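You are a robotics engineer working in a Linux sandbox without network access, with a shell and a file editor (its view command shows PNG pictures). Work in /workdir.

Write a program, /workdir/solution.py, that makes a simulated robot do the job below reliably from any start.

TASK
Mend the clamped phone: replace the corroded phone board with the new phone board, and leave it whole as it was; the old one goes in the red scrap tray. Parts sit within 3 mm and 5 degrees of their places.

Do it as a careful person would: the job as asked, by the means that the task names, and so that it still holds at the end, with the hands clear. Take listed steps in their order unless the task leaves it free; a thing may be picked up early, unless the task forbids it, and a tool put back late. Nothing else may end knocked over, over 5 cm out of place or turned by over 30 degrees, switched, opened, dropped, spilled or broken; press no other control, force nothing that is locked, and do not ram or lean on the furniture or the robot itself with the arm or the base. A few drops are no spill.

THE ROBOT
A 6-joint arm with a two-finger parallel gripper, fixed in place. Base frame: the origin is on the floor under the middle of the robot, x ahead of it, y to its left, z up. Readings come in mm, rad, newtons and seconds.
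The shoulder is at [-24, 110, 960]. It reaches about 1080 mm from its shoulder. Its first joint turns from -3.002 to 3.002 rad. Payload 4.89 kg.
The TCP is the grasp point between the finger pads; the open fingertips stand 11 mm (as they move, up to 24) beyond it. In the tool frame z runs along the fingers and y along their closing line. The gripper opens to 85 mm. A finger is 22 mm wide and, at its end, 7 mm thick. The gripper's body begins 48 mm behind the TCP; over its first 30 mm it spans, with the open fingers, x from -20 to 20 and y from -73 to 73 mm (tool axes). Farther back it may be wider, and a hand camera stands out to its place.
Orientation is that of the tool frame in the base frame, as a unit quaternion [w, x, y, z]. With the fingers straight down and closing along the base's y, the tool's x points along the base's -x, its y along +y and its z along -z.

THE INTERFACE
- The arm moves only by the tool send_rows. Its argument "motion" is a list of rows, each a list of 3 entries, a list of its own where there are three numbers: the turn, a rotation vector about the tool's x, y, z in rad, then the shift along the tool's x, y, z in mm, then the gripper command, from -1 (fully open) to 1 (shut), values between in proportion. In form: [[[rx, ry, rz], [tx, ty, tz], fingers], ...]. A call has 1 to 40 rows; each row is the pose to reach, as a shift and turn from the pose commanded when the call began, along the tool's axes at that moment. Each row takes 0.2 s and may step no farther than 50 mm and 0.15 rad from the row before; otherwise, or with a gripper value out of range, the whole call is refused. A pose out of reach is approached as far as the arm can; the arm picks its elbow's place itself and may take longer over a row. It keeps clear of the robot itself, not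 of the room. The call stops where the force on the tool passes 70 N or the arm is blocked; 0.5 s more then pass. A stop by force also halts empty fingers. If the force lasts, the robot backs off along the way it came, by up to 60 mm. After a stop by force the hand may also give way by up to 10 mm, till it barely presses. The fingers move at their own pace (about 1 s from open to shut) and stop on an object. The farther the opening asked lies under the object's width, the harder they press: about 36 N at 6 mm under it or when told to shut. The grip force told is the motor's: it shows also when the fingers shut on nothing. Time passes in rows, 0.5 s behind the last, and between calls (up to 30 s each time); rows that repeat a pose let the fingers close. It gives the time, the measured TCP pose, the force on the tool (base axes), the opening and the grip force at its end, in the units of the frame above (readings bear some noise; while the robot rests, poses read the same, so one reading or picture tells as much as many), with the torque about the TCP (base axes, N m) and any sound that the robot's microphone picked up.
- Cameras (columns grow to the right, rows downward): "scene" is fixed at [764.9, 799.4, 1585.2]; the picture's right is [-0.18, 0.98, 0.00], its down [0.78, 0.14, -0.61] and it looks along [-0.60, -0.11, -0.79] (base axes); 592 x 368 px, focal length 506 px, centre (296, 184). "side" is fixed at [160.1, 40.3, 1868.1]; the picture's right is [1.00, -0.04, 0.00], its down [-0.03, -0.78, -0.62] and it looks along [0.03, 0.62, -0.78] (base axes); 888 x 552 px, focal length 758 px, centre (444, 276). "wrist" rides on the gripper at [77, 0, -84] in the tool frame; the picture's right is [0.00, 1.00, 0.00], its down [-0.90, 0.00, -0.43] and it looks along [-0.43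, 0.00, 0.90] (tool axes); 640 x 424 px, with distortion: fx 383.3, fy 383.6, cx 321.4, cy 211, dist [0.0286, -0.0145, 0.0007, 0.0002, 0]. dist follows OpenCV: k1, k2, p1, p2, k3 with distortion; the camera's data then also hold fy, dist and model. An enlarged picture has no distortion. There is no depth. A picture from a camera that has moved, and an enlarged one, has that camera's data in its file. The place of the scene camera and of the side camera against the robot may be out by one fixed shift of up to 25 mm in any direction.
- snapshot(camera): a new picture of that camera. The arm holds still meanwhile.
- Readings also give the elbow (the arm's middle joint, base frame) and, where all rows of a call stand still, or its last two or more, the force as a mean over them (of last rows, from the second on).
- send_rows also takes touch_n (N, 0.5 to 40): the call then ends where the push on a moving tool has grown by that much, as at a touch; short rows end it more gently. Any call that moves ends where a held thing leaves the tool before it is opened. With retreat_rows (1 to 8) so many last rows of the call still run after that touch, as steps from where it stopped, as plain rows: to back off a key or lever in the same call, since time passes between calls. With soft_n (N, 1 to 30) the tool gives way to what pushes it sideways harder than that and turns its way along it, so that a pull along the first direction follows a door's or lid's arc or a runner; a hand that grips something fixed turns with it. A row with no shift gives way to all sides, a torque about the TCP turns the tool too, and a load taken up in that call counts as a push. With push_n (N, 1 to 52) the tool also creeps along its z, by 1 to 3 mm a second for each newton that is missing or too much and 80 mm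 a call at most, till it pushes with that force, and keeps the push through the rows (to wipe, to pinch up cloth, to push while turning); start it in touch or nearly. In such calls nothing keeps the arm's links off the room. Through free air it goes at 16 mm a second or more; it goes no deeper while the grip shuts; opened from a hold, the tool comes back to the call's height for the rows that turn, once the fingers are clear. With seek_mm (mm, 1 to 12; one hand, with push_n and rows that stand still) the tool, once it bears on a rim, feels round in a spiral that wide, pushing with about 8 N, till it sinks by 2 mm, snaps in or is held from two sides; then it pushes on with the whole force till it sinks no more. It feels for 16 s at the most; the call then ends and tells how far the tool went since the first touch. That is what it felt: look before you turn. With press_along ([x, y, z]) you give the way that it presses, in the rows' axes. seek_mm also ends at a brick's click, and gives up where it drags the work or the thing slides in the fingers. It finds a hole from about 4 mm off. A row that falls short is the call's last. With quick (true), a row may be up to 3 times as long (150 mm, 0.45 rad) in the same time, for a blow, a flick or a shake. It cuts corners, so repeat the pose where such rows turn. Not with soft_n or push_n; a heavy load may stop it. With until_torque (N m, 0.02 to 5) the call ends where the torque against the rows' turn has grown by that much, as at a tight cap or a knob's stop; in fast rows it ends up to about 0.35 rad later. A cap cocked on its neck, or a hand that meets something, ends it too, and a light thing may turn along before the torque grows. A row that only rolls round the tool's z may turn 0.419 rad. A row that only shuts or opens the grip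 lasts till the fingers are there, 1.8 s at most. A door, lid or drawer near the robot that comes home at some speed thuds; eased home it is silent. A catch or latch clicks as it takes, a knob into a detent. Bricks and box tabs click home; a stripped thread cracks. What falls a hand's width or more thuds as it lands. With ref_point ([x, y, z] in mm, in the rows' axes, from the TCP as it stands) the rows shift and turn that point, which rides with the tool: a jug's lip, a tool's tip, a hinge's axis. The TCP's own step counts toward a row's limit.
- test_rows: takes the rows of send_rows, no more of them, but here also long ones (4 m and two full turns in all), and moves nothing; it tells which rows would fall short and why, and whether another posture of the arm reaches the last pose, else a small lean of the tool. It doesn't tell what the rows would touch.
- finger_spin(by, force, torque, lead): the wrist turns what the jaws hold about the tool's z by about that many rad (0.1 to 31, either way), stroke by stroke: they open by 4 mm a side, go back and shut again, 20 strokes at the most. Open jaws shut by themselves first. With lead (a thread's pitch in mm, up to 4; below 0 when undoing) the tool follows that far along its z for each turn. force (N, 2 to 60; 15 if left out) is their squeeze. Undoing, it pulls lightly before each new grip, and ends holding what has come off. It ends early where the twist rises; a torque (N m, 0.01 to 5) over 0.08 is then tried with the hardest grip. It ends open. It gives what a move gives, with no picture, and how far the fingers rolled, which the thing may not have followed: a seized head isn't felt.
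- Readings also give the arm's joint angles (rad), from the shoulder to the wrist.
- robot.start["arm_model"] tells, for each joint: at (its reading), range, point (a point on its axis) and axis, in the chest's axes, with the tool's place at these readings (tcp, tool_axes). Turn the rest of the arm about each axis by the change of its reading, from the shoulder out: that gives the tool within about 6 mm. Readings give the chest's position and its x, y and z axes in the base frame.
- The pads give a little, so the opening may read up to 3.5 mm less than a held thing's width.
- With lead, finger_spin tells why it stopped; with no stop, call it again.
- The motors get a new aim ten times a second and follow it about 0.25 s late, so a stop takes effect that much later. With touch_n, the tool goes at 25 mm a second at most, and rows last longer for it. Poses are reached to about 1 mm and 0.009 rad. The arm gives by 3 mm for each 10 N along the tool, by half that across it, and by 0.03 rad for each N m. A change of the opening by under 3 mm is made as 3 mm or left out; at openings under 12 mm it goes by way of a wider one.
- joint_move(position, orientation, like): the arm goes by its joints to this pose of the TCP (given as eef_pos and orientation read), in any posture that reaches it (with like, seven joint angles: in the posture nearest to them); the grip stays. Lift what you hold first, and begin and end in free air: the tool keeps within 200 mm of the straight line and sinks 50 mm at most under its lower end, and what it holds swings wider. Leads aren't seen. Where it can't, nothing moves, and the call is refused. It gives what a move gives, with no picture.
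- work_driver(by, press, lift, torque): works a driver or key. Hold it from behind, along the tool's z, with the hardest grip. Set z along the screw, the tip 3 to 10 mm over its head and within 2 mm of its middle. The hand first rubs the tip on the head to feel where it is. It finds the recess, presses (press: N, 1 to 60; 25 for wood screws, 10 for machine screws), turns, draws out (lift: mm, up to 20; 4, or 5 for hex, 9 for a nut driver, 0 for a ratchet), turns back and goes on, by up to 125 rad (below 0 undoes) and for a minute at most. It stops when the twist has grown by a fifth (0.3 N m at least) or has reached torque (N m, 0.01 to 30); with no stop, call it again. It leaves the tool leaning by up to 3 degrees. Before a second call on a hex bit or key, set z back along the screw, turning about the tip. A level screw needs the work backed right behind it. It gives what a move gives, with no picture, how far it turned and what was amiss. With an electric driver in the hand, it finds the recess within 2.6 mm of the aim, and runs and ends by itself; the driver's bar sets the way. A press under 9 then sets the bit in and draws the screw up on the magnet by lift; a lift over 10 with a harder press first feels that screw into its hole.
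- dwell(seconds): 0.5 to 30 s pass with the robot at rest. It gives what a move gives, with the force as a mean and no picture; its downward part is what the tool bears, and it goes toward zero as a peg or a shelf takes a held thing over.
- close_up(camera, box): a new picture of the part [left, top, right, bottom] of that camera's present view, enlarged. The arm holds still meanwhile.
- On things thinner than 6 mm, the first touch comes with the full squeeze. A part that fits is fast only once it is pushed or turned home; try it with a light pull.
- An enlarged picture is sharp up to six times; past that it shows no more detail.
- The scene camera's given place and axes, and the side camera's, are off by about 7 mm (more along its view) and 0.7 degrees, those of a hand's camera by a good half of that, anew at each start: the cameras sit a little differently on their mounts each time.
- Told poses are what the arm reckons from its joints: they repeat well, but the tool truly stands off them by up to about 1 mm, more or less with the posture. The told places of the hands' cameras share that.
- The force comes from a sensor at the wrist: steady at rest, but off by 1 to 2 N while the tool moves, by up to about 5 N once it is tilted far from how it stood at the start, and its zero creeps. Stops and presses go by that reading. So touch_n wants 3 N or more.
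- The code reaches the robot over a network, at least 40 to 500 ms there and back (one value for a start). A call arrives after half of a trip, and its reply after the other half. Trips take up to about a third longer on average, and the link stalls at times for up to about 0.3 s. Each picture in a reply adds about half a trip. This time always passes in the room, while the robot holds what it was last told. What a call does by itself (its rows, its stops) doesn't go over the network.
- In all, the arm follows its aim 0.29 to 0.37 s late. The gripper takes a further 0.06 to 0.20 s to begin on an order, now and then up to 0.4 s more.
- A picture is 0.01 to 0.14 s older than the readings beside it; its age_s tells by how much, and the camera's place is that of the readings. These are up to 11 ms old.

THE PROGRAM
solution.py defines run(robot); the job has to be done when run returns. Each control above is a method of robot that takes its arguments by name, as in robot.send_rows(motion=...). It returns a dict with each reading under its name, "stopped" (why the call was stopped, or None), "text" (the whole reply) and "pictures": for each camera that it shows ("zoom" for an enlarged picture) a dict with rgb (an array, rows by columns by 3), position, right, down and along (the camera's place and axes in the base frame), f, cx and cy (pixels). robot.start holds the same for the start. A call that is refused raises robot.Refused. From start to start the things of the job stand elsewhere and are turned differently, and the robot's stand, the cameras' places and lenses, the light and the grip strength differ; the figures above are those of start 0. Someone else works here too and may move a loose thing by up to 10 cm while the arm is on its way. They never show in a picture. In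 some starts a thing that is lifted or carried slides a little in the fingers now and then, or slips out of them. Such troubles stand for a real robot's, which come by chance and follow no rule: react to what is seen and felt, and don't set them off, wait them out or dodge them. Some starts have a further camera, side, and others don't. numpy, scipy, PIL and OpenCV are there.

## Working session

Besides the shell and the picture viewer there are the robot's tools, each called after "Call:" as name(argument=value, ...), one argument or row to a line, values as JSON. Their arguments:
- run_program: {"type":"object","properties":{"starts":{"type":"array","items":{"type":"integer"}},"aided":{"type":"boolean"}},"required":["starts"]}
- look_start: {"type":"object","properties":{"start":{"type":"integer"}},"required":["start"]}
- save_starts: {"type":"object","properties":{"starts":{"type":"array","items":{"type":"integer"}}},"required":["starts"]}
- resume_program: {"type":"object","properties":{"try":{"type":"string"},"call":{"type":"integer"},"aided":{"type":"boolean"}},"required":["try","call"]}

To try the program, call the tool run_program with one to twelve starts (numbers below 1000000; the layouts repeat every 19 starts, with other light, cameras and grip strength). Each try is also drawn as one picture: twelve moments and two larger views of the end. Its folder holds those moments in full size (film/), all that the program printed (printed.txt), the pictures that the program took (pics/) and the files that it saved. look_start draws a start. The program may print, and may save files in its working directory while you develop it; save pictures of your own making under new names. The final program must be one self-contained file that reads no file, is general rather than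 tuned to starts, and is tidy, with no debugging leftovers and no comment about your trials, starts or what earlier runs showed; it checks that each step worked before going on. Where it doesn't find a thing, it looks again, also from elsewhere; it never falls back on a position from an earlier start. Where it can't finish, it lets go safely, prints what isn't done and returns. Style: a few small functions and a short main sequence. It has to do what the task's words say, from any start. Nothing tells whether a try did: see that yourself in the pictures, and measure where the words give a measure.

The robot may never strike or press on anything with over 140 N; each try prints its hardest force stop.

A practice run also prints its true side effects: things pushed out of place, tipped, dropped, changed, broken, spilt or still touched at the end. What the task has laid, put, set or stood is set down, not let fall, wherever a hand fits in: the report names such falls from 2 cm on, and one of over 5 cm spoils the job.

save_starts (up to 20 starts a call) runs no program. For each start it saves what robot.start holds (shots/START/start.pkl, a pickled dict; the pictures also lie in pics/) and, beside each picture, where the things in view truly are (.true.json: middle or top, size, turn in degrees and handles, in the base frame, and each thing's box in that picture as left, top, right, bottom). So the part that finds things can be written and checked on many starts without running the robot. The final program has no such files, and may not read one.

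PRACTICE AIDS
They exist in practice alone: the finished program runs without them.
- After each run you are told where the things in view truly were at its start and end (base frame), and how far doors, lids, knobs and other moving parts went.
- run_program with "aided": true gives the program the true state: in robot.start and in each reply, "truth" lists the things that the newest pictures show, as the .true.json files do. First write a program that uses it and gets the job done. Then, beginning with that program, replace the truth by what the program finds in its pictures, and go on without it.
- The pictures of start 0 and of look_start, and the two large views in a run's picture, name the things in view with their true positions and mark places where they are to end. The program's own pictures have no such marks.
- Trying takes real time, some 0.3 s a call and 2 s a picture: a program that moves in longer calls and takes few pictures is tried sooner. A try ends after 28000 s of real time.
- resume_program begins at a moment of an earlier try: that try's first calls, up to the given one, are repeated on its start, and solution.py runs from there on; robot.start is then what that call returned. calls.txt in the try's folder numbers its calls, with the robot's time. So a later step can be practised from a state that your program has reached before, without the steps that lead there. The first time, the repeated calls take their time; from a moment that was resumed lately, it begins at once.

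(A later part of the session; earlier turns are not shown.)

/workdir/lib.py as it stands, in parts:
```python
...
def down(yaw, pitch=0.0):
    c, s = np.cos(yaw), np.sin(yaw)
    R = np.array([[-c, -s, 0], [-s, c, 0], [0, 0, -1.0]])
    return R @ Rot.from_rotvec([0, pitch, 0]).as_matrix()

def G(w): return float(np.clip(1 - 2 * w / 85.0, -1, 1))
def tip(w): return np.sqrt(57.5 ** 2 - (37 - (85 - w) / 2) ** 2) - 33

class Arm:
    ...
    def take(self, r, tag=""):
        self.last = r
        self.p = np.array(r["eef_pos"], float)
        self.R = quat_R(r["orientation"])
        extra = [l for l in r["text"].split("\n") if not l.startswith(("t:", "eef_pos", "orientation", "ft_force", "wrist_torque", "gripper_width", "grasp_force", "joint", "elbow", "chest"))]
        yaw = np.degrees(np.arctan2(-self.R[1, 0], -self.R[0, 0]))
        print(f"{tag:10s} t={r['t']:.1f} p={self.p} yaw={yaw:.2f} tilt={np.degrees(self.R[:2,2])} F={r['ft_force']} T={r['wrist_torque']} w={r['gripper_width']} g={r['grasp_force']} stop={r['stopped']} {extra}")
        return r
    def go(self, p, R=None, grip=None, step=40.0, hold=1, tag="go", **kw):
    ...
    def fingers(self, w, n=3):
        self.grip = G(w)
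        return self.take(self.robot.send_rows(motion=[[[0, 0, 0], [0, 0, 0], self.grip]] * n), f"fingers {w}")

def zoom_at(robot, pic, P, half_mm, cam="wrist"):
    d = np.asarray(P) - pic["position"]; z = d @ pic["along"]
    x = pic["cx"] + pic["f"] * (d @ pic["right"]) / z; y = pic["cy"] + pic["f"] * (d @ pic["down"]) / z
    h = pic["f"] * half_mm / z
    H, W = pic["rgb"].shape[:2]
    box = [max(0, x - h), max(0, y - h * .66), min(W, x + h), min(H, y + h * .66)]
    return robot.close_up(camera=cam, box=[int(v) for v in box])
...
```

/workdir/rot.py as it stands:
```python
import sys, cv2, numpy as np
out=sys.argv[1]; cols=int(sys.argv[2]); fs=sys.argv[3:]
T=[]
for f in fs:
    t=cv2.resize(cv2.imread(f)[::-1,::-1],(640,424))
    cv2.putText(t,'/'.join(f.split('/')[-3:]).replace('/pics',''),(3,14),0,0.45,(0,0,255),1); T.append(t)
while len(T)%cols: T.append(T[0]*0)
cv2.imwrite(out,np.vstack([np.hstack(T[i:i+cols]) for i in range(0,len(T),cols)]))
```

```bash
cd /workdir; grep -v "^    {" runs/006_start8/printed.txt | sed 's/stop=stopped in row.*/STOP/; s/tilt=\[[^]]*\]//; s/T=\[[^]]*\]//' | cut -c1-150 | grep -E "pull|fingers|touch|STOP"; P=runs/006_start8/pics; F=($(ls $P/*zoom.png | tail -6)); python3 rot.py view/m1.png 3 ${F[@]}
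```

```text
fingers 0  t=81.7 p=[390.8 692.5 801.5] yaw=44.92  F=[-2.2, 0.7, 0.3]  w=35.9 g=32.6 stop=None ['mean force: [-1.18, 0.34, 0.25]']
pull       t=83.0 p=[390.8 692.5 801.5] yaw=44.92  F=[-0.4, 0.4, -2.5]  w=35.9 g=31.6 stop=None []
pull       t=84.3 p=[391.1 692.1 804.5] yaw=45.39  F=[-0.3, 0.3, -0.4]  w=35.9 g=32.3 stop=None ['heard: pop']
pull       t=85.6 p=[390.9 692.3 805.7] yaw=44.77  F=[-0.1, 0.0, -0.3]  w=35.9 g=31.7 stop=None []
pull       t=87.0 p=[390.7 692.1 807.5] yaw=45.28  F=[-0.1, 0.1, -0.1]  w=35.9 g=31.2 stop=None []
touch      t=93.3 p=[456.4 758.1 776.8] yaw=44.77  F=[0.2, 0.1, 0.9]  w=35.9 g=31.5 STOP
fingers 50 t=95.0 p=[456.4 758.1 776.8] yaw=44.77  F=[0.1, 0.0, 0.5]  w=49.9 g=0.0 stop=None ['mean force: [-0.01, -0.05, 0.45]']
fingers 0  t=102.8 p=[351.5 653.2 800.5] yaw=44.67  F=[-0.2, 0.1, 0.5]  w=42.1 g=30.7 stop=None ['mean force: [-0.07, -0.18, 0.47]']
pull       t=104.2 p=[351.6 653.2 801.6] yaw=45.18  F=[-0.1, -0.1, 0.9]  w=42.1 g=31.3 stop=None ['heard: pop']
pull       t=105.5 p=[351.4 653.2 802.8] yaw=45.18  F=[0.0, -0.3, -0.5]  w=42.1 g=30.5 stop=None []
pull       t=106.8 p=[351.4 653.2 804.5] yaw=44.67  F=[0.2, 0.0, -0.9]  w=42.1 g=31.1 stop=None []
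pull       t=108.1 p=[351.4 653.2 805.9] yaw=45.18  F=[0.2, 0.1, -0.9]  w=42.1 g=31.1 stop=None []
touch      t=114.6 p=[257.8 560.2 775.7] yaw=45.18  F=[0.0, 0.1, 0.6]  w=42.1 g=30.6 STOP
fingers 56 t=116.3 p=[257.8 560.2 775.7] yaw=45.18  F=[0.2, -0.2, 0.3]  w=56.2 g=0.1 stop=None ['mean force: [-0.08, -0.11, 0.37]']
fingers 85 t=119.4 p=[257.9 560.  839.5] yaw=44.67  F=[0.1, -0.3, -0.5]  w=85.0 g=0.1 stop=None ['mean force: [-0.04, -0.24, -0.47]']
fingers 0  t=135.8 p=[364.5 666.1 786.1] yaw=44.77  F=[0.2, -0.7, 0.3]  w=56.2 g=31.3 stop=None ['mean force: [-0.45, -0.22, 0.51]']
pull       t=137.2 p=[364.5 666.1 786.1] yaw=44.77  F=[-0.2, 1.2, -1.8]  w=56.2 g=31.7 stop=None []
pull       t=138.5 p=[364.5 666.1 786.1] yaw=44.77  F=[0.0, 1.1, -5.5]  w=56.2 g=31.4 stop=None []
pull       t=139.8 p=[364.5 666.3 790.2] yaw=45.28  F=[-0.2, -0.5, -0.2]  w=56.2 g=31.2 stop=None ['heard: pop']
pull       t=141.1 p=[364.3 666.3 791.7] yaw=45.28  F=[0.1, -0.2, -0.4]  w=56.2 g=31.3 stop=None []
touch      t=147.8 p=[541.  573.4 770. ] yaw=44.82  F=[-0.1, -0.2, 0.7]  w=56.2 g=31.5 STOP
fingers 70 t=149.3 p=[541.  573.4 770. ] yaw=44.82  F=[-0.1, 0.0, 0.3]  w=69.8 g=0.0 stop=None ['mean force: [0.12, -0.14, 0.37]']
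fingers 85 t=152.4 p=[539.8 574.7 840.1] yaw=45.28  F=[0.0, 0.0, -0.5]  w=84.6 g=0.1 stop=None ['mean force: [-0.06, 0.02, -0.44]']
```

View /workdir/view/m1.png

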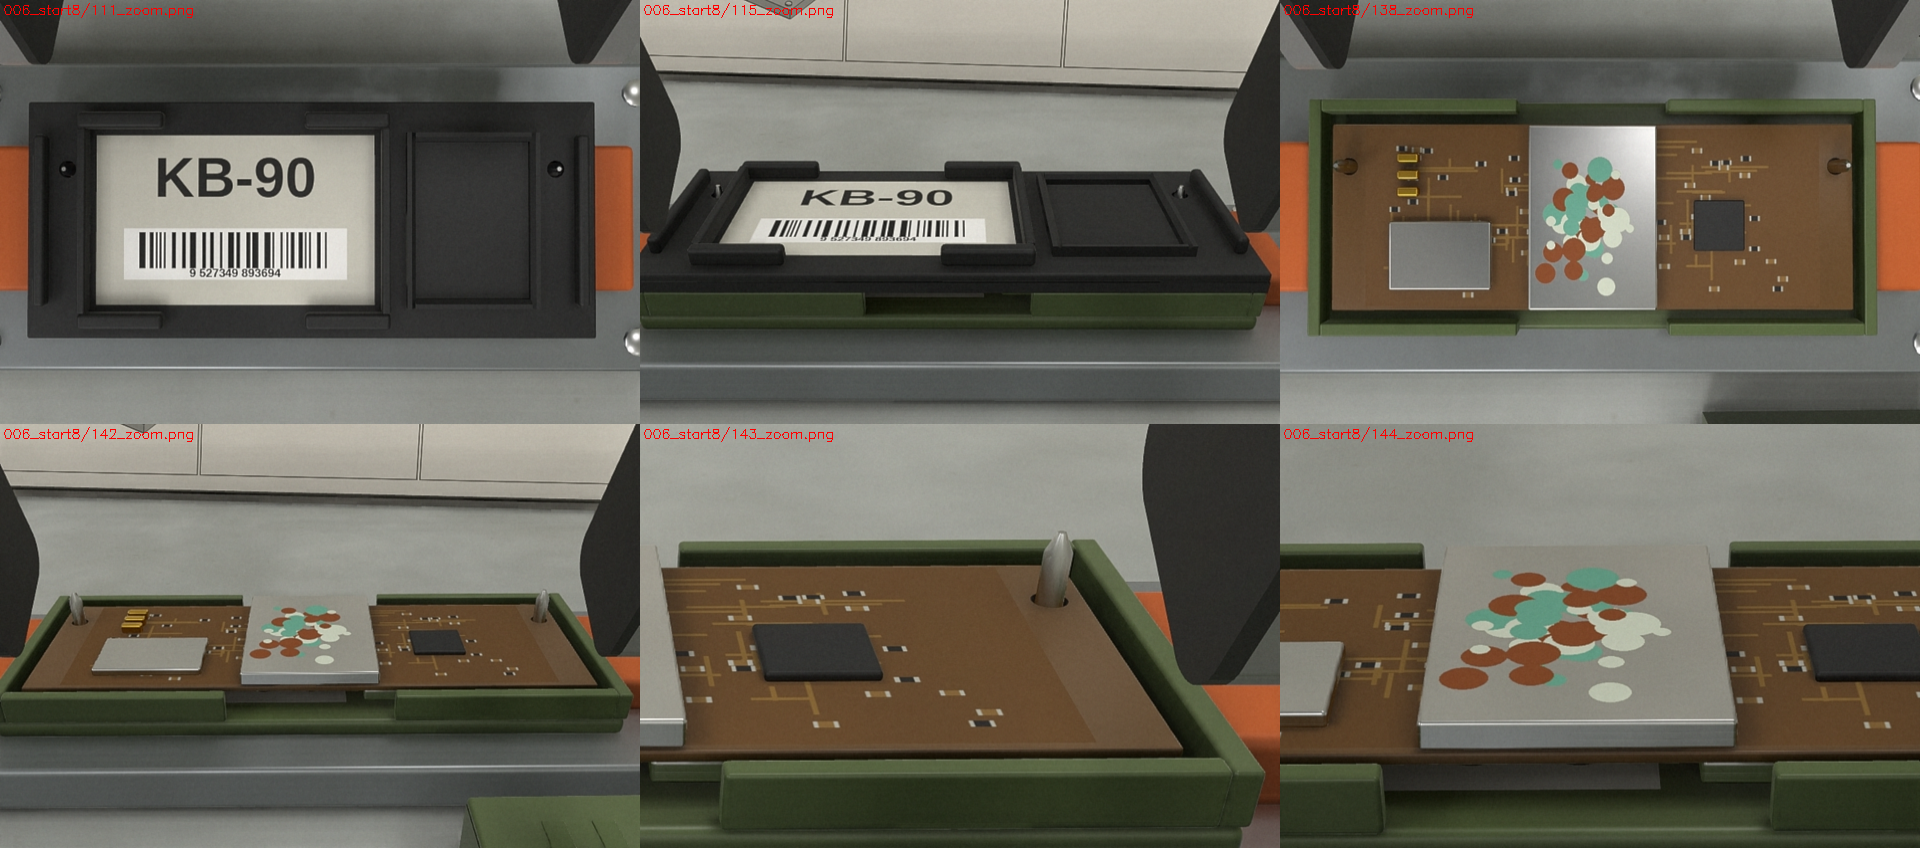

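```bash
cd /workdir; python3 - <<'EOF'
s=open('lib.py').read()
s=s.replace('''stop={r['stopped']} {extra}")''','''{[e[:110] for e in extra]}")''')
open('lib.py','w').write(s)
EOF
cat > body.py <<'EOF'
def tr(r):
    for t in r.get("truth", []):
        if any(k in t["name"] for k in ("phone b", "frame", "battery", "speaker", "shell", "cover")): print("   ", t["name"], t["centre"], t["yaw"], t["tilt"])
def run(robot):
    a = Arm(robot); a.grip = -1
    c = np.array([364.0, 666.0, 0]); yaw = np.radians(45)
    u = np.array([np.cos(yaw), np.sin(yaw), 0]); v = np.array([-u[1], u[0], 0])
    R = down(yaw)
    a.go(c + 830 * Z, R, grip=G(70))
    z = 766 + tip(56)
    a.go(c + (z + 14) * Z, R)
    a.go(c + z * Z, R, step=3, touch_n=4)
    a.fingers(0)
    for k in range(8):
        a.go(a.p + 1.5 * Z, R, step=1, tag="pull")
        if a.last["ft_force"][2] < -18: break
    tr(robot.snapshot(camera="wrist"))
    if a.last["ft_force"][2] < -10: 
        a.fingers(70); return
    a.go(c + 830 * Z, R)
    tr(robot.snapshot(camera="wrist"))
    a.go(c + 830 * Z - 100 * v - 100 * u, R)
    tr(robot.snapshot(camera="wrist"))
EOF
cat lib.py body.py > solution.py
```

```text
(no output)
```

Call:
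resume_program(
  try="005_start8",
  call=54,
  aided=true,
)

```text
start 8: the program ran to its end; ended at 96 s after 17 calls; force stops 0; side effects: rp frame is still touched; picture: runs/007_start8/film.png
truly, at the start (base frame, mm): new phone board middle [379.0, 473.0, 763.0], turned 8.0 degrees; inner frame middle [364.0, 666.0, 774.0], turned 45.0 degrees; ribbed phone cover middle [364.0, 666.0, 781.0], turned 45.0 degrees; red scrap tray top [126.0, 517.0, 754.0], turned 43.0 degrees; red scrap tray middle [126.0, 517.0, 760.0], turned 43.0 degrees
truly, at the end (base frame, mm): new phone board middle [379.0, 473.0, 763.0], turned 8.0 degrees; inner frame middle [363.0, 524.0, 813.0], turned 45.0 degrees; thick battery middle [350.0, 511.0, 817.0], turned 45.0 degrees; loudspeaker module middle [389.0, 550.0, 822.0], turned 45.0 degrees; ribbed phone cover middle [484.0, 631.0, 756.0], turned 45.0 degrees; corroded phone board middle [364.0, 666.0, 770.0], turned 45.0 degrees; red scrap tray top [126.0, 517.0, 754.0], turned 43.0 degrees; red scrap tray middle [126.0, 517.0, 760.0], turned 43.0 degrees; phone leaflet middle [132.0, 839.0, 883.0], turned 39.0 degrees; tall cell comb middle [590.0, 828.0, 762.0], turned 135.0 degrees; flat cell comb middle [498.0, 920.0, 754.0], turned 135.0 degrees
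.0, 0.6] T=[-0.02, -0.04, 0.02] w=69.8 g=0.0 []
go         t=79.7 p=[364.1 665.6 785.9] yaw=44.92 tilt=[-0.06 -0.15] F=[-0.1, -0.2, 0.6] T=[0.02, -0.02, 0.03] w=69.8 g=0.1 []
fingers 0  t=81.7 p=[364.2 665.5 786.2] yaw=44.92 tilt=[-0.11 -0.04] F=[0.0, 0.2, 0.3] T=[-0.03, 0.0, 0.02] w=56.2 g=30.9 ['mean force: [0.17, -0.08, 0.37]']
pull       t=83.0 p=[364.2 665.5 786.2] yaw=44.92 tilt=[-0.11 -0.04] F=[0.1, 0.4, -2.5] T=[-0.01, -0.02, 0.02] w=56.2 g=31.0 []
pull       t=84.3 p=[364.2 666.2 788.3] yaw=45.39 tilt=[0.47 0.07] F=[-0.8, -1.2, -1.3] T=[0.01, -0.03, 0.01] w=56.2 g=31.1 ['heard: pop, pop, pop']
pull       t=85.6 p=[364.1 666.3 790.1] yaw=44.92 tilt=[-0.06 -0.15] F=[-0.2, -0.4, -0.8] T=[0.08, -0.02, 0.02] w=56.2 g=30.9 []
pull       t=87.0 p=[364.3 666.2 791.7] yaw=44.92 tilt=[-0.06 -0.15] F=[-0.2, -0.1, -0.9] T=[0.01, -0.01, 0.01] w=56.2 g=30.7 []
pull       t=88.3 p=[364.2 666.1 792.8] yaw=44.92 tilt=[-0.07  0.47] F=[0.1, 0.2, -1.3] T=[-0.02, 0.02, 0.01] w=56.2 g=31.0 []
pull       t=89.6 p=[364.2 666.2 794.4] yaw=44.92 tilt=[0. 0.] F=[-0.2, 0.2, -1.3] T=[-0.03, -0.02, 0.0] w=56.2 g=31.3 []
pull       t=90.9 p=[364.  666.4 795.8] yaw=44.92 tilt=[0. 0.] F=[-0.2, 0.1, -1.1] T=[0.01, -0.03, -0.01] w=56.2 g=31.1 []
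pull       t=92.3 p=[364.  666.  797.6] yaw=45.39 tilt=[0. 0.] F=[-0.1, 0.2, -1.2] T=[0.0, 0.01, -0.02] w=56.2 g=31.2 []
    new phone board [379.0, 473.0, 763.0] 8.0 0
    inner frame [364.0, 666.0, 786.0] 46.0 0
    thick battery [351.0, 653.0, 791.0] 45.0 0
    loudspeaker module [390.0, 693.0, 791.0] 45.0 0
    ribbed phone cover [484.0, 631.0, 756.0] 45.0 0
    corroded phone board [364.0, 666.0, 770.0] 45.0 0
go         t=93.5 p=[364.  666.3 829.9] yaw=44.92 tilt=[0. 0.] F=[0.0, -0.2, -1.3] T=[0.03, -0.01, 0.01] w=56.2 g=30.4 []
    new phone board [379.0, 473.0, 763.0] 8.0 0
    inner frame [364.0, 666.0, 818.0] 45.0 0
    thick battery [351.0, 653.0, 824.0] 45.0 0
    loudspeaker module [391.0, 692.0, 824.0] 45.0 0
    ribbed phone cover [484.0, 631.0, 756.0] 45.0 0
    corroded phone board [364.0, 666.0, 770.0] 45.0 0
go         t=95.4 p=[363.6 524.8 830.3] yaw=44.92 tilt=[0. 0.] F=[-0.3, 0.3, -1.0] T=[-0.04, -0.02, 0.03] w=56.2 g=31.7 []
    new phone board [379.0, 473.0, 763.0] 8.0 0
    inner frame [363.0, 524.0, 813.0] 45.0 5
    thick battery [350.0, 511.0, 817.0] 45.0 5
    loudspeaker module [389.0, 550.0, 822.0] 45.0 5
    ribbed phone cover [484.0, 631.0, 756.0] 45.0 0
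    corroded phone board [364.0, 666.0, 770.0] 45.0 0
```

```bash
cd /workdir; tail -2 runs/006_start8/calls.txt; cat > body.py <<'EOF'
def tr(r):
    print("    ", [(t["name"][:9], t["centre"], t["yaw"], t["tilt"]) for t in r.get("truth", []) if any(k in t["name"] for k in ("phone b", "frame", "battery", "speaker", "shell", "cover"))])
def take(a, p, R, w, ztip, open_w, pulls=0):
    a.go([p[0], p[1], 835], R, grip=G(open_w))
    z = ztip + tip(w)
    a.go([p[0], p[1], z + 14], R)
    a.go([p[0], p[1], z], R, step=3, touch_n=4)
    a.fingers(0)
    for k in range(pulls):
        a.go(a.p + 1.5 * Z, R, step=1, tag="pull")
    a.go([p[0], p[1], 825], R)
def put(a, p, R, z, w):
    a.go([p[0], p[1], 825], R)
    a.go([p[0], p[1], z + 8], R)
    a.go([p[0], p[1], z - 3], R, step=1.5, touch_n=3, tag="touch")
    a.fingers(w)
    a.go([p[0], p[1], 840], R)
def insert(a, robot, p, R, z, w, n=6):
    a.go([p[0], p[1], 825], R)
    tr(robot.snapshot(camera="wrist"))
    a.go([p[0], p[1], z + 12], R)
    a.go([p[0], p[1], z + 12], R)
    a.go([p[0], p[1], z - 3], R, step=1.5, touch_n=3, tag="touch")
    print("   expected z", z)
    for k in range(n):
        r = a.take(robot.send_rows(motion=[[[0,0,0],[0,0,1.0],1]] * 3), "push")
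        if "click" in r["text"] or r["ft_force"][2] > 35: break
    tr(robot.snapshot(camera="wrist"))
    a.fingers(w)
    a.go([p[0], p[1], 840], R)
    tr(robot.snapshot(camera="wrist"))
def run(robot):
    a = Arm(robot); a.grip = -1
    c = np.array([364.2, 665.8, 0]); yaw = np.radians(45)
    u = np.array([np.cos(yaw), np.sin(yaw), 0]); v = np.array([-u[1], u[0], 0])
    R = down(yaw)
    a.go(c + 850 * Z, R)
    a.fingers(54)
    a.go(c + 800 * Z, R)
    a.go(c + 775 * Z, R, step=1.5, touch_n=3, tag="floor"); print("notch floor", a.p[2] - tip(54))
    take(a, c, R, 44, 764.5, 54, 4)
    tr(robot.snapshot(camera="wrist"))
    put(a, [126, 517], down(np.radians(43)), 754 - 3.5 + tip(44), 52)
    tr(robot.snapshot(camera="wrist"))
    a.fingers(85)
    a.go(c + 820 * Z + 40 * v, down(yaw + np.pi / 2, 0.43))
    r = robot.snapshot(camera="wrist"); pic = r["pictures"]["wrist"]
    zoom_at(robot, pic, c + 770 * Z, 80)
    r = a.go(c + 820 * Z - 60 * v, down(yaw + np.pi / 2, -0.5))
    r = robot.snapshot(camera="wrist"); pic = r["pictures"]["wrist"]; tr(r)
    zoom_at(robot, pic, c + 770 * Z, 80)
    zoom_at(robot, pic, c + 770 * Z + 45 * u, 35)
    a.go(c + 850 * Z - 60 * v, R)
    take(a, [379, 473], down(np.radians(8)), 44, 757.5, 56)
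    insert(a, robot, c, R, 764.5 + tip(44), 54)
    take(a, [540.3, 573.4], R, 56, 750.5, 70)
    insert(a, robot, c, R, 771 + tip(56), 70)
    take(a, [257.4, 560], R, 42, 752, 56)
    insert(a, robot, c - 18 * u, R, 777 + tip(42), 56)
    take(a, [456.2, 758], R, 36, 753, 50)
    insert(a, robot, c + 37.5 * u, R, 778 + tip(36), 50)
    take(a, [489, 677], down(np.radians(46)), 56, 752, 66)
    insert(a, robot, c, R, 777 + tip(56), 70, 10)
EOF
cat lib.py body.py > solution.py
```

```text
115 159.3 s close_up
116 159.4 s close_up
```

Call:
resume_program(
  try="006_start8",
  call=116,
  aided=true,
)

```text
start 8: the program ran to its end; ended at 343 s after 133 calls; force stops 0; side effects: none; picture: runs/008_start8/film.png
truly, at the start (base frame, mm): new phone board middle [379.0, 473.0, 763.0], turned 8.0 degrees; inner frame middle [364.0, 666.0, 774.0], turned 45.0 degrees; ribbed phone cover middle [364.0, 666.0, 781.0], turned 45.0 degrees; red scrap tray top [126.0, 517.0, 754.0], turned 43.0 degrees; red scrap tray middle [126.0, 517.0, 760.0], turned 43.0 degrees
truly, at the end (base frame, mm): new phone board middle [364.0, 665.0, 770.0], turned 45.0 degrees; inner frame middle [364.0, 666.0, 776.0], turned 45.0 degrees; thick battery middle [351.0, 653.0, 781.0], turned 45.0 degrees; loudspeaker module middle [391.0, 693.0, 781.0], turned 45.0 degrees; ribbed phone cover middle [364.0, 666.0, 782.0], turned 45.0 degrees; corroded phone board middle [124.0, 518.0, 756.0], turned 41.0 degrees; red scrap tray top [122.0, 522.0, 754.0], turned 43.0 degrees; board rest middle [379.0, 473.0, 755.0], turned 8.0 degrees; phone leaflet middle [132.0, 839.0, 883.0], turned 39.0 degrees; tall cell comb middle [590.0, 828.0, 762.0],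 turned 135.0 degrees; red scrap tray middle [122.0, 522.0, 760.0], turned 43.0 degrees; flat cell comb middle [498.0, 920.0, 754.0], turned 135.0 degrees; power bank base middle [654.0, 956.0, 800.0], turned 45.0 degrees; charge board middle [576.0, 1033.0, 766.0], turned 45.0 degrees; short board rest middle [576.0, 1033.0, 755.0], turned 45.0 degrees
uch as was asked; the commanded pose now lies on the ro']
   expected z 796.9150262212918
push       t=326.6 p=[363.9 665.7 799.5] yaw=44.92 tilt=[-0.04  0.11] F=[0.1, -0.1, 2.8] T=[-0.01, 0.08, 0.06] w=56.2 g=31.3 ['mean force: [0.07, -0.11, 2.54]']
push       t=327.9 p=[363.9 665.7 799.5] yaw=44.92 tilt=[-0.04  0.11] F=[-0.3, -0.4, 5.1] T=[-0.06, 0.07, 0.06] w=56.2 g=31.2 ['mean force: [-0.21, -0.49, 4.93]']
push       t=329.3 p=[363.9 665.8 799.5] yaw=44.92 tilt=[-0.04  0.11] F=[-0.6, -1.0, 7.0] T=[-0.06, 0.1, 0.05] w=56.2 g=31.1 ['mean force: [-0.52, -0.99, 6.88]']
push       t=330.6 p=[364.  665.8 799.4] yaw=44.92 tilt=[-0.04  0.11] F=[-0.9, -1.5, 9.0] T=[-0.07, 0.12, 0.06] w=56.2 g=31.1 ['mean force: [-0.89, -1.47, 8.98]']
push       t=331.9 p=[364.  665.8 799.4] yaw=44.92 tilt=[-0.09  0.21] F=[-1.2, -2.1, 10.9] T=[-0.08, 0.13, 0.04] w=56.2 g=31.2 ['mean force: [-1.21, -2.03, 11.11]']
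push       t=333.2 p=[364.  665.8 799.4] yaw=44.92 tilt=[-0.09  0.21] F=[-1.4, -2.3, 13.3] T=[-0.14, 0.15, 0.06] w=56.2 g=31.4 ['mean force: [-1.52, -2.51, 13.01]']
push       t=334.6 p=[364.  665.8 799.4] yaw=44.92 tilt=[-0.09  0.21] F=[-1.7, -2.9, 15.3] T=[-0.14, 0.15, 0.06] w=56.2 g=31.2 ['mean force: [-1.86, -3.02, 15.11]']
push       t=335.9 p=[364.1 665.9 799.3] yaw=44.92 tilt=[-0.09  0.21] F=[-2.2, -3.3, 17.3] T=[-0.16, 0.15, 0.05] w=56.2 g=31.5 ['mean force: [-2.21, -3.54, 17.28]']
push       t=337.2 p=[364.1 665.9 799.3] yaw=44.92 tilt=[-0.09  0.21] F=[-2.5, -4.1, 19.2] T=[-0.14, 0.17, 0.04] w=56.2 g=31.5 ['mean force: [-2.51, -4.03, 19.13]']
push       t=338.6 p=[364.1 665.9 799.3] yaw=44.92 tilt=[-0.09  0.21] F=[-2.9, -4.6, 21.3] T=[-0.17, 0.17, 0.06] w=56.2 g=31.3 ['mean force: [-2.89, -4.56, 21.24]']
     [('new phone', [364.0, 665.0, 770.0], 45.0, 0), ('inner fra', [364.0, 666.0, 776.0], 45.0, 0), ('thick bat', [351.0, 653.0, 781.0], 45.0, 0), ('loudspeak', [391.0, 693.0, 781.0], 45.0, 0), ('ribbed ph', [364.0, 666.0, 782.0], 45.0, 0)]
fingers 70 t=341.3 p=[364.  665.7 799.6] yaw=44.92 tilt=[-0.04  0.11] F=[-0.2, -0.2, 0.3] T=[0.04, -0.02, 0.05] w=69.8 g=0.0 ['mean force: [-0.18, -0.05, 0.36]']
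go         t=342.6 p=[364.2 666.1 829.8] yaw=45.39 tilt=[ 0.19 -0.17] F=[0.1, -0.1, -0.4] T=[0.02, 0.04, 0.02] w=69.8 g=0.1 []
     [('new phone', [364.0, 665.0, 770.0], 45.0, 0), ('inner fra', [364.0, 666.0, 776.0], 45.0, 0), ('thick bat', [351.0, 653.0, 781.0], 45.0, 0), ('loudspeak', [391.0, 693.0, 781.0], 45.0, 0), ('ribbed ph', [364.0, 666.0, 782.0], 45.0, 0)]
```

```bash
cd /workdir; cat runs/008_start8/printed.txt | sed 's/stopped in row.*/STOP/; s/tilt=\[[^]]*\]//; s/T=\[[^]]*\]//; s/.mean force: [^]]*\].//; s/ g=[0-9.]*//' | cut -c1-150 | grep -E "pull|push|floor|fingers|touch|STOP|expected|heard" | head -64; P=runs/008_start8/pics; F=($(ls $P/*zoom.png | tail -3)); python3 rot.py view/m1.png 3 ${F[@]}
```

```text
fingers 54 t=164.9 p=[364.5 665.4 850. ] yaw=45.03  F=[0.2, 0.1, -0.2]  w=53.8 []
floor      t=169.6 p=[364.3 666.  783.7] yaw=45.03  F=[-0.1, -0.1, 0.5]  w=53.8 ['STOP
notch floor 763.3708334961066
fingers 0  t=175.7 p=[364.3 666.  787.3] yaw=45.03  F=[0.1, 0.1, 0.5]  w=44.1 []
pull       t=177.1 p=[364.1 665.9 788.1] yaw=45.03  F=[0.1, 0.0, 0.1]  w=44.1 []
pull       t=178.4 p=[364.2 665.9 789.8] yaw=45.03  F=[-0.4, 0.1, 0.1]  w=44.1 []
pull       t=179.7 p=[364.1 666.  790.7] yaw=45.03  F=[-0.1, -0.1, -0.5]  w=44.1 []
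pull       t=181.0 p=[364.  666.  792.6] yaw=45.03  F=[0.0, 0.0, -0.5]  w=44.1 []
touch      t=187.9 p=[125.9 517.4 776.2] yaw=43.07  F=[0.4, -0.3, 0.8]  w=44.1 ['STOP
fingers 52 t=189.4 p=[125.9 517.3 776.1] yaw=43.18  F=[0.1, 0.1, 0.1]  w=51.9 []
fingers 85 t=192.8 p=[126.8 517.1 839.8] yaw=42.71  F=[-0.2, 0.0, -0.5]  w=85.0 []
fingers 0  t=210.6 p=[379.7 472.6 779.8] yaw=7.91  F=[-0.2, -0.2, 0.4]  w=44.1 []
touch      t=219.3 p=[364.1 665.5 787. ] yaw=44.67  F=[-0.2, 0.1, 0.4]  w=44.1 ['STOP
   expected z 786.5817574156816
push       t=220.6 p=[364.1 665.5 786.9] yaw=44.67  F=[-0.6, -0.2, 2.6]  w=44.1 []
push       t=221.9 p=[364.2 665.5 786.9] yaw=44.67  F=[-0.4, -0.2, 5.7]  w=44.1 []
push       t=223.2 p=[364.2 665.5 786.9] yaw=44.77  F=[-0.7, -0.2, 7.2]  w=44.1 []
push       t=224.6 p=[364.2 665.6 786.8] yaw=44.77  F=[-1.0, -0.5, 7.9]  w=44.1 []
push       t=225.9 p=[364.2 665.6 786.8] yaw=44.77  F=[-2.0, -1.8, 11.2]  w=44.1 []
push       t=227.2 p=[364.2 665.6 786.8] yaw=44.77  F=[-2.2, -1.9, 13.4]  w=44.1 []
fingers 54 t=229.3 p=[364.1 665.5 786.8] yaw=44.77  F=[-0.2, -0.1, 0.5]  w=53.4 []
fingers 0  t=237.7 p=[539.9 573.2 770.7] yaw=44.92  F=[-0.9, -0.5, 2.9]  w=56.2 []
touch      t=245.9 p=[364.1 665.6 792.3] yaw=44.92  F=[-0.1, -0.1, 0.7]  w=56.2 ['STOP
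   expected z 790.9150262212918
push       t=247.2 p=[364.1 665.7 792.1] yaw=44.92  F=[-0.1, 0.0, 2.5]  w=56.2 []
push       t=248.5 p=[364.1 665.7 792. ] yaw=44.92  F=[0.0, -0.4, 4.6]  w=56.2 []
push       t=249.8 p=[364.1 665.8 791.9] yaw=44.92  F=[-0.6, -1.1, 6.8]  w=56.2 []
push       t=251.2 p=[364.1 665.9 791.9] yaw=44.92  F=[-1.0, -1.9, 9.1]  w=56.2 []
push       t=252.5 p=[364.  666.  791.9] yaw=44.92  F=[-0.9, -1.7, 9.2]  w=56.2 []
push       t=253.8 p=[364.  666.  791.9] yaw=44.92  F=[-1.3, -2.3, 11.3]  w=56.2 []
fingers 70 t=256.1 p=[363.9 665.8 792. ] yaw=44.92  F=[0.0, -0.1, 0.3]  w=69.8 []
fingers 0  t=264.3 p=[257.7 560.1 775. ] yaw=45.39  F=[-0.2, 0.1, 0.5]  w=42.1 []
touch      t=272.3 p=[351.3 653.1 801. ] yaw=44.92  F=[0.2, 0.1, 0.3]  w=42.1 ['STOP
   expected z 799.3714727996285
push       t=273.6 p=[351.3 653.1 801. ] yaw=44.92  F=[-0.2, 0.2, 2.8]  w=42.1 []
push       t=274.9 p=[351.3 653.2 801. ] yaw=44.92  F=[-0.4, -0.3, 5.0]  w=42.1 []
push       t=276.2 p=[351.4 653.3 800.9] yaw=44.92  F=[-0.6, -0.7, 7.2]  w=42.1 []
push       t=277.6 p=[351.4 653.3 800.9] yaw=44.92  F=[-0.9, -1.4, 9.1]  w=42.1 []
push       t=278.9 p=[351.5 653.4 800.8] yaw=44.92  F=[-1.5, -2.0, 11.3]  w=42.1 []
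push       t=280.2 p=[351.5 653.4 800.8] yaw=44.92  F=[-1.8, -2.5, 13.6]  w=42.1 []
fingers 56 t=282.9 p=[351.4 653.2 801. ] yaw=44.92  F=[0.3, 0.2, 0.5]  w=56.2 []
fingers 0  t=291.1 p=[456.6 758.6 776.5] yaw=44.92  F=[-0.1, -0.4, 0.7]  w=35.9 []
touch      t=298.8 p=[391.  692.4 802.8] yaw=44.92  F=[-0.3, -0.1, 1.3]  w=35.9 ['STOP
   expected z 801.1248608016091
push       t=300.1 p=[391.  692.4 802.8] yaw=44.92  F=[-0.4, 0.0, 3.0]  w=35.9 []
push       t=301.5 p=[391.1 692.5 802.7] yaw=44.92  F=[-0.6, -0.5, 4.8]  w=35.9 []
push       t=302.8 p=[391.2 692.6 802.7] yaw=44.92  F=[-0.9, -0.6, 6.9]  w=35.9 []
push       t=304.1 p=[391.  692.8 802.7] yaw=44.92  F=[0.5, -0.8, 8.5]  w=35.9 []
push       t=305.4 p=[391.1 692.7 802.6] yaw=44.92  F=[-1.1, 0.6, 10.2]  w=35.9 []
push       t=306.8 p=[391.  692.9 802.6] yaw=44.92  F=[0.2, -1.5, 12.4]  w=35.9 []
fingers 50 t=309.5 p=[390.8 692.9 802.6] yaw=44.92  F=[-0.6, 0.0, 0.2]  w=49.9 []
fingers 0  t=317.4 p=[488.6 677.8 773.7] yaw=46.05  F=[0.3, 0.4, 3.7]  w=56.2 []
touch      t=325.3 p=[363.9 665.7 799.6] yaw=44.92  F=[0.1, -0.1, 0.5]  w=56.2 ['STOP
   expected z 796.9150262212918
push       t=326.6 p=[363.9 665.7 799.5] yaw=44.92  F=[0.1, -0.1, 2.8]  w=56.2 []
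push       t=327.9 p=[363.9 665.7 799.5] yaw=44.92  F=[-0.3, -0.4, 5.1]  w=56.2 []
push       t=329.3 p=[363.9 665.8 799.5] yaw=44.92  F=[-0.6, -1.0, 7.0]  w=56.2 []
push       t=330.6 p=[364.  665.8 799.4] yaw=44.92  F=[-0.9, -1.5, 9.0]  w=56.2 []
push       t=331.9 p=[364.  665.8 799.4] yaw=44.92  F=[-1.2, -2.1, 10.9]  w=56.2 []
push       t=333.2 p=[364.  665.8 799.4] yaw=44.92  F=[-1.4, -2.3, 13.3]  w=56.2 []
push       t=334.6 p=[364.  665.8 799.4] yaw=44.92  F=[-1.7, -2.9, 15.3]  w=56.2 []
push       t=335.9 p=[364.1 665.9 799.3] yaw=44.92  F=[-2.2, -3.3, 17.3]  w=56.2 []
push       t=337.2 p=[364.1 665.9 799.3] yaw=44.92  F=[-2.5, -4.1, 19.2]  w=56.2 []
push       t=338.6 p=[364.1 665.9 799.3] yaw=44.92  F=[-2.9, -4.6, 21.3]  w=56.2 []
```

View /workdir/view/m1.png

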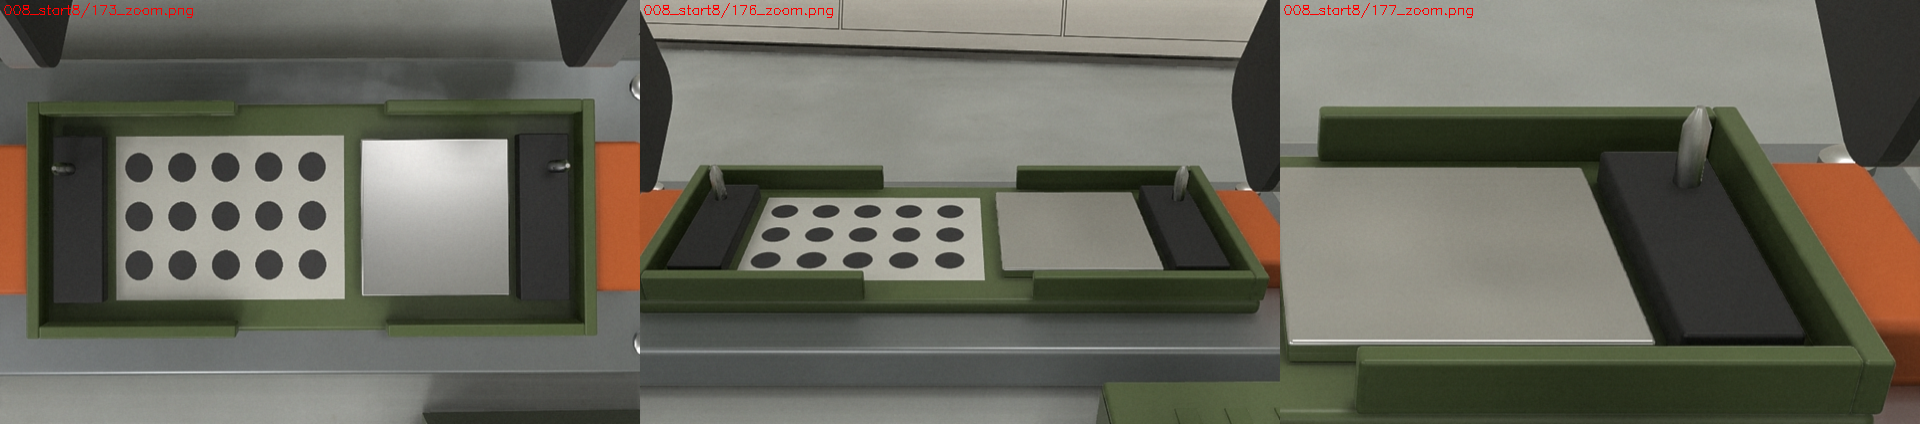

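```bash
cd /workdir; grep -n " 245.9 s" runs/008_start8/calls.txt; python3 - <<'EOF'
s=open('body.py').read()
s=s[:s.index('def insert')]+'''
def push(a, robot, n=14, d=1.5):
    for k in range(n):
        r = a.take(robot.send_rows(motion=[[[0,0,0],[0,0,d],1]] * 2), "push")
        if "heard" in r["text"] or r["ft_force"][2] > 45: break
    tr(robot.snapshot(camera="wrist"))
def insert(a, robot, p, R, z, w, n=6):
    a.go([p[0], p[1], 825], R)
    a.go([p[0], p[1], z + 12], R)
    a.go([p[0], p[1], z - 3], R, step=1.5, touch_n=3, tag="touch")
    print("   expected z", z)
    push(a, robot)
    a.fingers(w)
    a.go([p[0], p[1], 840], R)
    tr(robot.snapshot(camera="wrist"))
def run(robot):
    a = Arm(robot); a.grip = 1
    c = np.array([364.2, 665.8, 0]); yaw = np.radians(45)
    u = np.array([np.cos(yaw), np.sin(yaw), 0]); v = np.array([-u[1], u[0], 0])
    R = down(yaw)
    push(a, robot)
    a.fingers(70)
    a.go(c + 840 * Z, R)
    take(a, [257.4, 560], R, 42, 752, 56)
    insert(a, robot, c - 18 * u, R, 777 + tip(42), 56)
    take(a, [456.2, 758], R, 36, 753, 50)
    insert(a, robot, c + 37.5 * u, R, 778 + tip(36), 50)
    take(a, [489, 677], down(np.radians(46)), 56, 752, 66)
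    insert(a, robot, c, R, 777 + tip(56), 70, 10)
    for t in robot.snapshot(camera="scene")["truth"]: print(t["name"], t.get("centre"))
'''
open('body.py','w').write(s)
EOF
cat lib.py body.py > solution.py
```

```text
175:175 245.9 s send_rows
```

Call:
resume_program(
  try="008_start8",
  call=175,
  aided=true,
)

```text
start 8: the program ran to its end; ended at 346 s after 82 calls; force stops 0; side effects: none; picture: runs/009_start8/film.png
truly, at the start (base frame, mm): new phone board middle [379.0, 473.0, 763.0], turned 8.0 degrees; inner frame middle [364.0, 666.0, 774.0], turned 45.0 degrees; ribbed phone cover middle [364.0, 666.0, 781.0], turned 45.0 degrees; red scrap tray top [126.0, 517.0, 754.0], turned 43.0 degrees; red scrap tray middle [126.0, 517.0, 760.0], turned 43.0 degrees
truly, at the end (base frame, mm): new phone board middle [364.0, 665.0, 770.0], turned 45.0 degrees; inner frame middle [364.0, 666.0, 774.0], turned 45.0 degrees; thick battery middle [387.0, 624.0, 767.0], turned 45.0 degrees; loudspeaker module middle [391.0, 692.0, 780.0], turned 45.0 degrees; ribbed phone cover middle [372.0, 662.0, 787.0], turned 45.0 degrees; corroded phone board middle [124.0, 518.0, 756.0], turned 41.0 degrees; red scrap tray top [122.0, 522.0, 754.0], turned 43.0 degrees; board rest middle [379.0, 473.0, 755.0], turned 8.0 degrees; phone leaflet middle [132.0, 839.0, 883.0], turned 39.0 degrees; red scrap tray middle [122.0, 522.0, 760.0], turned 43.0 degrees; tall cell comb middle [590.0, 828.0, 762.0], turned 135.0 degrees; flat cell comb middle [498.0, 920.0, 754.0], turned 135.0 degrees; power bank base middle [654.0, 956.0, 800.0], turned 45.0 degrees; charge board middle [576.0, 1033.0, 766.0], turned 45.0 degrees; short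 board rest middle [576.0, 1033.0, 755.0], turned 45.0 degrees
1, 12.1] T=[-0.04, -1.04, 0.06] w=56.6 g=31.5 []
push       t=334.3 p=[366.7 665.  805.4] yaw=45.03 tilt=[ 1.05 -0.43] F=[4.9, -1.4, 3.6] T=[0.04, 0.35, 0.02] w=56.6 g=32.2 []
push       t=335.5 p=[368.2 664.3 804.4] yaw=45.03 tilt=[ 1.03 -0.69] F=[6.7, -6.2, 10.7] T=[-0.38, -0.33, 0.05] w=56.6 g=32.2 []
push       t=336.6 p=[368.3 664.1 804. ] yaw=45.03 tilt=[ 1.18 -0.75] F=[7.4, -9.1, 12.9] T=[-0.47, -0.36, 0.06] w=56.6 g=32.2 []
push       t=337.7 p=[368.6 663.8 803.7] yaw=45.03 tilt=[ 1.18 -0.75] F=[8.1, -7.6, 14.0] T=[-0.46, -0.37, 0.07] w=56.6 g=32.4 []
push       t=338.8 p=[368.7 663.5 803.3] yaw=45.03 tilt=[ 1.22 -0.86] F=[7.9, -7.8, 15.7] T=[-0.52, -0.4, 0.07] w=56.6 g=31.9 []
push       t=340.1 p=[369.1 663.6 802.8] yaw=45.03 tilt=[ 1.42 -1.02] F=[9.1, -7.7, 20.0] T=[-0.68, -0.46, 0.07] w=56.6 g=32.0 []
push       t=341.2 p=[369.3 663.4 802.3] yaw=44.93 tilt=[ 1.57 -1.09] F=[9.4, -11.0, 22.0] T=[-0.73, -0.48, 0.08] w=56.6 g=31.9 []
push       t=342.3 p=[369.7 663.3 801.9] yaw=45.03 tilt=[ 1.61 -1.19] F=[8.9, -11.3, 23.9] T=[-0.81, -0.53, 0.06] w=56.6 g=31.7 []
     [('new phone', [364.0, 665.0, 770.0], 45.0, 0), ('inner fra', [364.0, 666.0, 774.0], 45.0, 0), ('thick bat', [383.0, 629.0, 772.0], 37.0, 43), ('loudspeak', [391.0, 692.0, 780.0], 45.0, 0), ('ribbed ph', [371.0, 663.0, 788.0], 45.0, 4), ('corroded ', [124.0, 518.0, 756.0], 41.0, 0)]
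fingers 70 t=345.0 p=[370.2 663.2 802.4] yaw=45.03 tilt=[ 1.85 -1.47] F=[-0.4, 0.3, 0.0] T=[-0.01, -0.03, 0.02] w=70.6 g=0.2 ['mean force: [-0.17, 0.17, 0.21]']
go         t=346.1 p=[359.3 667.4 828.5] yaw=44.93 tilt=[-1.7   1.41] F=[0.0, 0.4, -0.4] T=[-0.04, 0.02, 0.03] w=70.6 g=0.2 []
     [('new phone', [364.0, 665.0, 770.0], 45.0, 0), ('inner fra', [364.0, 666.0, 774.0], 45.0, 0), ('thick bat', [387.0, 624.0, 767.0], 45.0, 40), ('loudspeak', [391.0, 692.0, 780.0], 45.0, 0), ('ribbed ph', [372.0, 662.0, 787.0], 45.0, 4), ('corroded ', [124.0, 518.0, 756.0], 41.0, 0)]
new phone board [364.0, 665.0, 770.0]
inner frame [364.0, 666.0, 774.0]
thick battery [387.0, 624.0, 767.0]
loudspeaker module [391.0, 692.0, 780.0]
ribbed phone cover [372.0, 662.0, 787.0]
corroded phone board [124.0, 518.0, 756.0]
red scrap tray None
board rest [379.0, 473.0, 755.0]
phone leaflet [132.0, 839.0, 883.0]
red scrap tray [122.0, 522.0, 760.0]
tall cell comb [590.0, 828.0, 762.0]
flat cell comb [498.0, 920.0, 754.0]
power bank base [654.0, 956.0, 800.0]
charge board [576.0, 1033.0, 766.0]
short board rest [576.0, 1033.0, 755.0]
```

```bash
cd /workdir; cat runs/009_start8/printed.txt | sed 's/stopped in row.*/STOP/; s/tilt=\[[^]]*\]//; s/T=\[[^]]*\]//; s/.mean force: [^]]*\].//; s/ g=[0-9.]*//' | cut -c1-200 | grep -E "push|STOP|expected|heard|inner" | head -44
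```

```text
           t=245.9 p=[364.2 665.8 792.4] yaw=44.92  F=[-0.1, -0.1, 0.7]  w=56.2 ['STOP
push       t=247.0 p=[364.2 665.9 792.2] yaw=44.92  F=[-0.1, 0.2, 2.6]  w=56.2 []
push       t=248.1 p=[364.2 665.9 792. ] yaw=44.92  F=[-0.5, -1.1, 6.6]  w=56.2 []
push       t=249.2 p=[364.2 666.1 792. ] yaw=44.92  F=[-0.9, -1.7, 8.9]  w=56.2 []
push       t=250.4 p=[364.2 666.1 792. ] yaw=44.92  F=[-1.4, -2.5, 11.0]  w=56.2 []
push       t=251.5 p=[364.1 666.2 791.9] yaw=44.92  F=[-2.0, -3.3, 15.3]  w=56.2 []
push       t=252.6 p=[364.1 666.2 791.9] yaw=44.92  F=[-2.4, -4.0, 17.2]  w=56.2 []
push       t=253.8 p=[364.2 666.  791.7] yaw=44.92  F=[-2.9, -4.9, 21.3]  w=56.2 []
push       t=254.9 p=[363.8 665.5 790.9] yaw=44.92  F=[-4.1, -6.8, 22.4]  w=56.2 ['heard: snap']
     [('new phone', [364.0, 665.0, 770.0], 45.0, 0), ('inner fra', [364.0, 666.0, 774.0], 45.0, 0), ('thick bat', [257.0, 560.0, 755.0], 45.0, 0), ('loudspeak', [456.0, 758.0, 755.0], 45.0, 0), ('ribb
go         t=268.8 p=[351.2 653.1 825.4] yaw=45.28  F=[-0.2, 0.2, 0.0]  w=14.0 ['STOP
touch      t=271.3 p=[351.3 653.2 810.6] yaw=45.18  F=[-0.1, 0.1, 0.6]  w=0.0 ['STOP
   expected z 799.3714727996285
push       t=272.4 p=[351.3 653.2 810.6] yaw=45.18  F=[-0.3, -0.1, 2.6]  w=0.0 []
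push       t=273.5 p=[351.3 653.2 810.5] yaw=45.18  F=[-1.0, -1.1, 6.8]  w=0.0 []
push       t=274.7 p=[351.3 653.2 810.5] yaw=45.18  F=[-1.5, -1.5, 9.0]  w=0.0 []
push       t=275.8 p=[351.3 653.2 810.5] yaw=45.18  F=[-2.0, -2.7, 13.0]  w=0.0 []
push       t=276.9 p=[351.2 653.2 810.4] yaw=45.18  F=[-2.4, -3.3, 15.0]  w=0.0 []
push       t=278.0 p=[351.2 653.2 810.4] yaw=45.18  F=[-3.0, -4.1, 19.1]  w=0.0 []
push       t=279.2 p=[351.2 653.2 810.4] yaw=45.18  F=[-3.3, -4.4, 21.3]  w=0.0 []
push       t=280.3 p=[351.2 653.2 810.4] yaw=45.18  F=[-4.0, -5.4, 25.3]  w=0.0 []
push       t=281.4 p=[351.2 653.3 810.3] yaw=45.18  F=[-4.3, -6.1, 27.3]  w=0.0 []
push       t=282.5 p=[351.2 653.3 810.3] yaw=45.18  F=[-5.0, -7.0, 31.6]  w=0.0 []
push       t=283.7 p=[351.2 653.3 810.3] yaw=45.28  F=[-5.4, -7.6, 33.4]  w=0.0 []
push       t=284.8 p=[351.1 653.3 810.2] yaw=45.03  F=[-6.2, -8.2, 37.9]  w=0.0 []
push       t=285.9 p=[351.1 653.3 810.2] yaw=45.03  F=[-8.7, -9.1, 40.2]  w=0.0 []
push       t=287.0 p=[351.1 653.3 810.2] yaw=45.03  F=[-9.3, -10.1, 44.0]  w=0.0 []
     [('new phone', [364.0, 665.0, 770.0], 45.0, 0), ('inner fra', [364.0, 666.0, 774.0], 45.0, 0), ('thick bat', [353.0, 651.0, 782.0], 44.0, 6), ('loudspeak', [456.0, 758.0, 755.0], 45.0, 0), ('ribb
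     [('new phone', [364.0, 665.0, 770.0], 45.0, 0), ('inner fra', [364.0, 666.0, 774.0], 45.0, 0), ('thick bat', [364.0, 641.0, 783.0], 45.0, 10), ('loudspeak', [456.0, 758.0, 755.0], 45.0, 0), ('rib
touch      t=304.5 p=[390.9 692.7 805.6] yaw=45.13  F=[0.4, 0.7, 0.6]  w=35.9 ['STOP
   expected z 801.1248608016091
push       t=305.7 p=[390.9 692.8 805.4] yaw=45.13  F=[-0.1, 0.1, 4.3]  w=35.9 []
push       t=306.8 p=[391.  692.9 805.3] yaw=45.13  F=[-0.5, -0.4, 6.5]  w=35.9 []
push       t=307.9 p=[391.1 693.1 805.3] yaw=45.13  F=[-0.6, -0.5, 8.4]  w=35.9 []
push       t=309.0 p=[391.2 693.3 804.9] yaw=45.13  F=[-1.1, -1.6, 12.3]  w=35.9 []
push       t=310.2 p=[391.3 693.1 804.8] yaw=45.03  F=[-1.4, -0.1, 13.9]  w=35.9 []
push       t=311.3 p=[391.1 692.4 804.1] yaw=45.03  F=[-2.2, -3.0, 16.8]  w=35.9 ['heard: snap']
     [('new phone', [364.0, 665.0, 770.0], 45.0, 0), ('inner fra', [364.0, 666.0, 774.0], 45.0, 0), ('thick bat', [364.0, 641.0, 783.0], 45.0, 10), ('loudspeak', [391.0, 692.0, 780.0], 45.0, 1), ('rib
     [('new phone', [364.0, 665.0, 770.0], 45.0, 0), ('inner fra', [364.0, 666.0, 774.0], 45.0, 0), ('thick bat', [364.0, 641.0, 783.0], 45.0, 10), ('loudspeak', [391.0, 692.0, 780.0], 45.0, 0), ('rib
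touch      t=326.5 p=[364.9 666.  812. ] yaw=45.03  F=[0.2, 0.4, 2.1]  w=56.2 ['STOP
   expected z 796.9150262212918
push       t=327.6 p=[364.4 666.1 811.9] yaw=45.03  F=[0.5, 0.2, 4.6]  w=56.2 []
push       t=328.7 p=[365.5 666.7 811.3] yaw=45.03  F=[2.4, 0.7, 3.0]  w=56.2 []
push       t=329.8 p=[366.2 665.3 810.2] yaw=45.18  F=[4.2, -1.4, 9.1]  w=56.2 []
```

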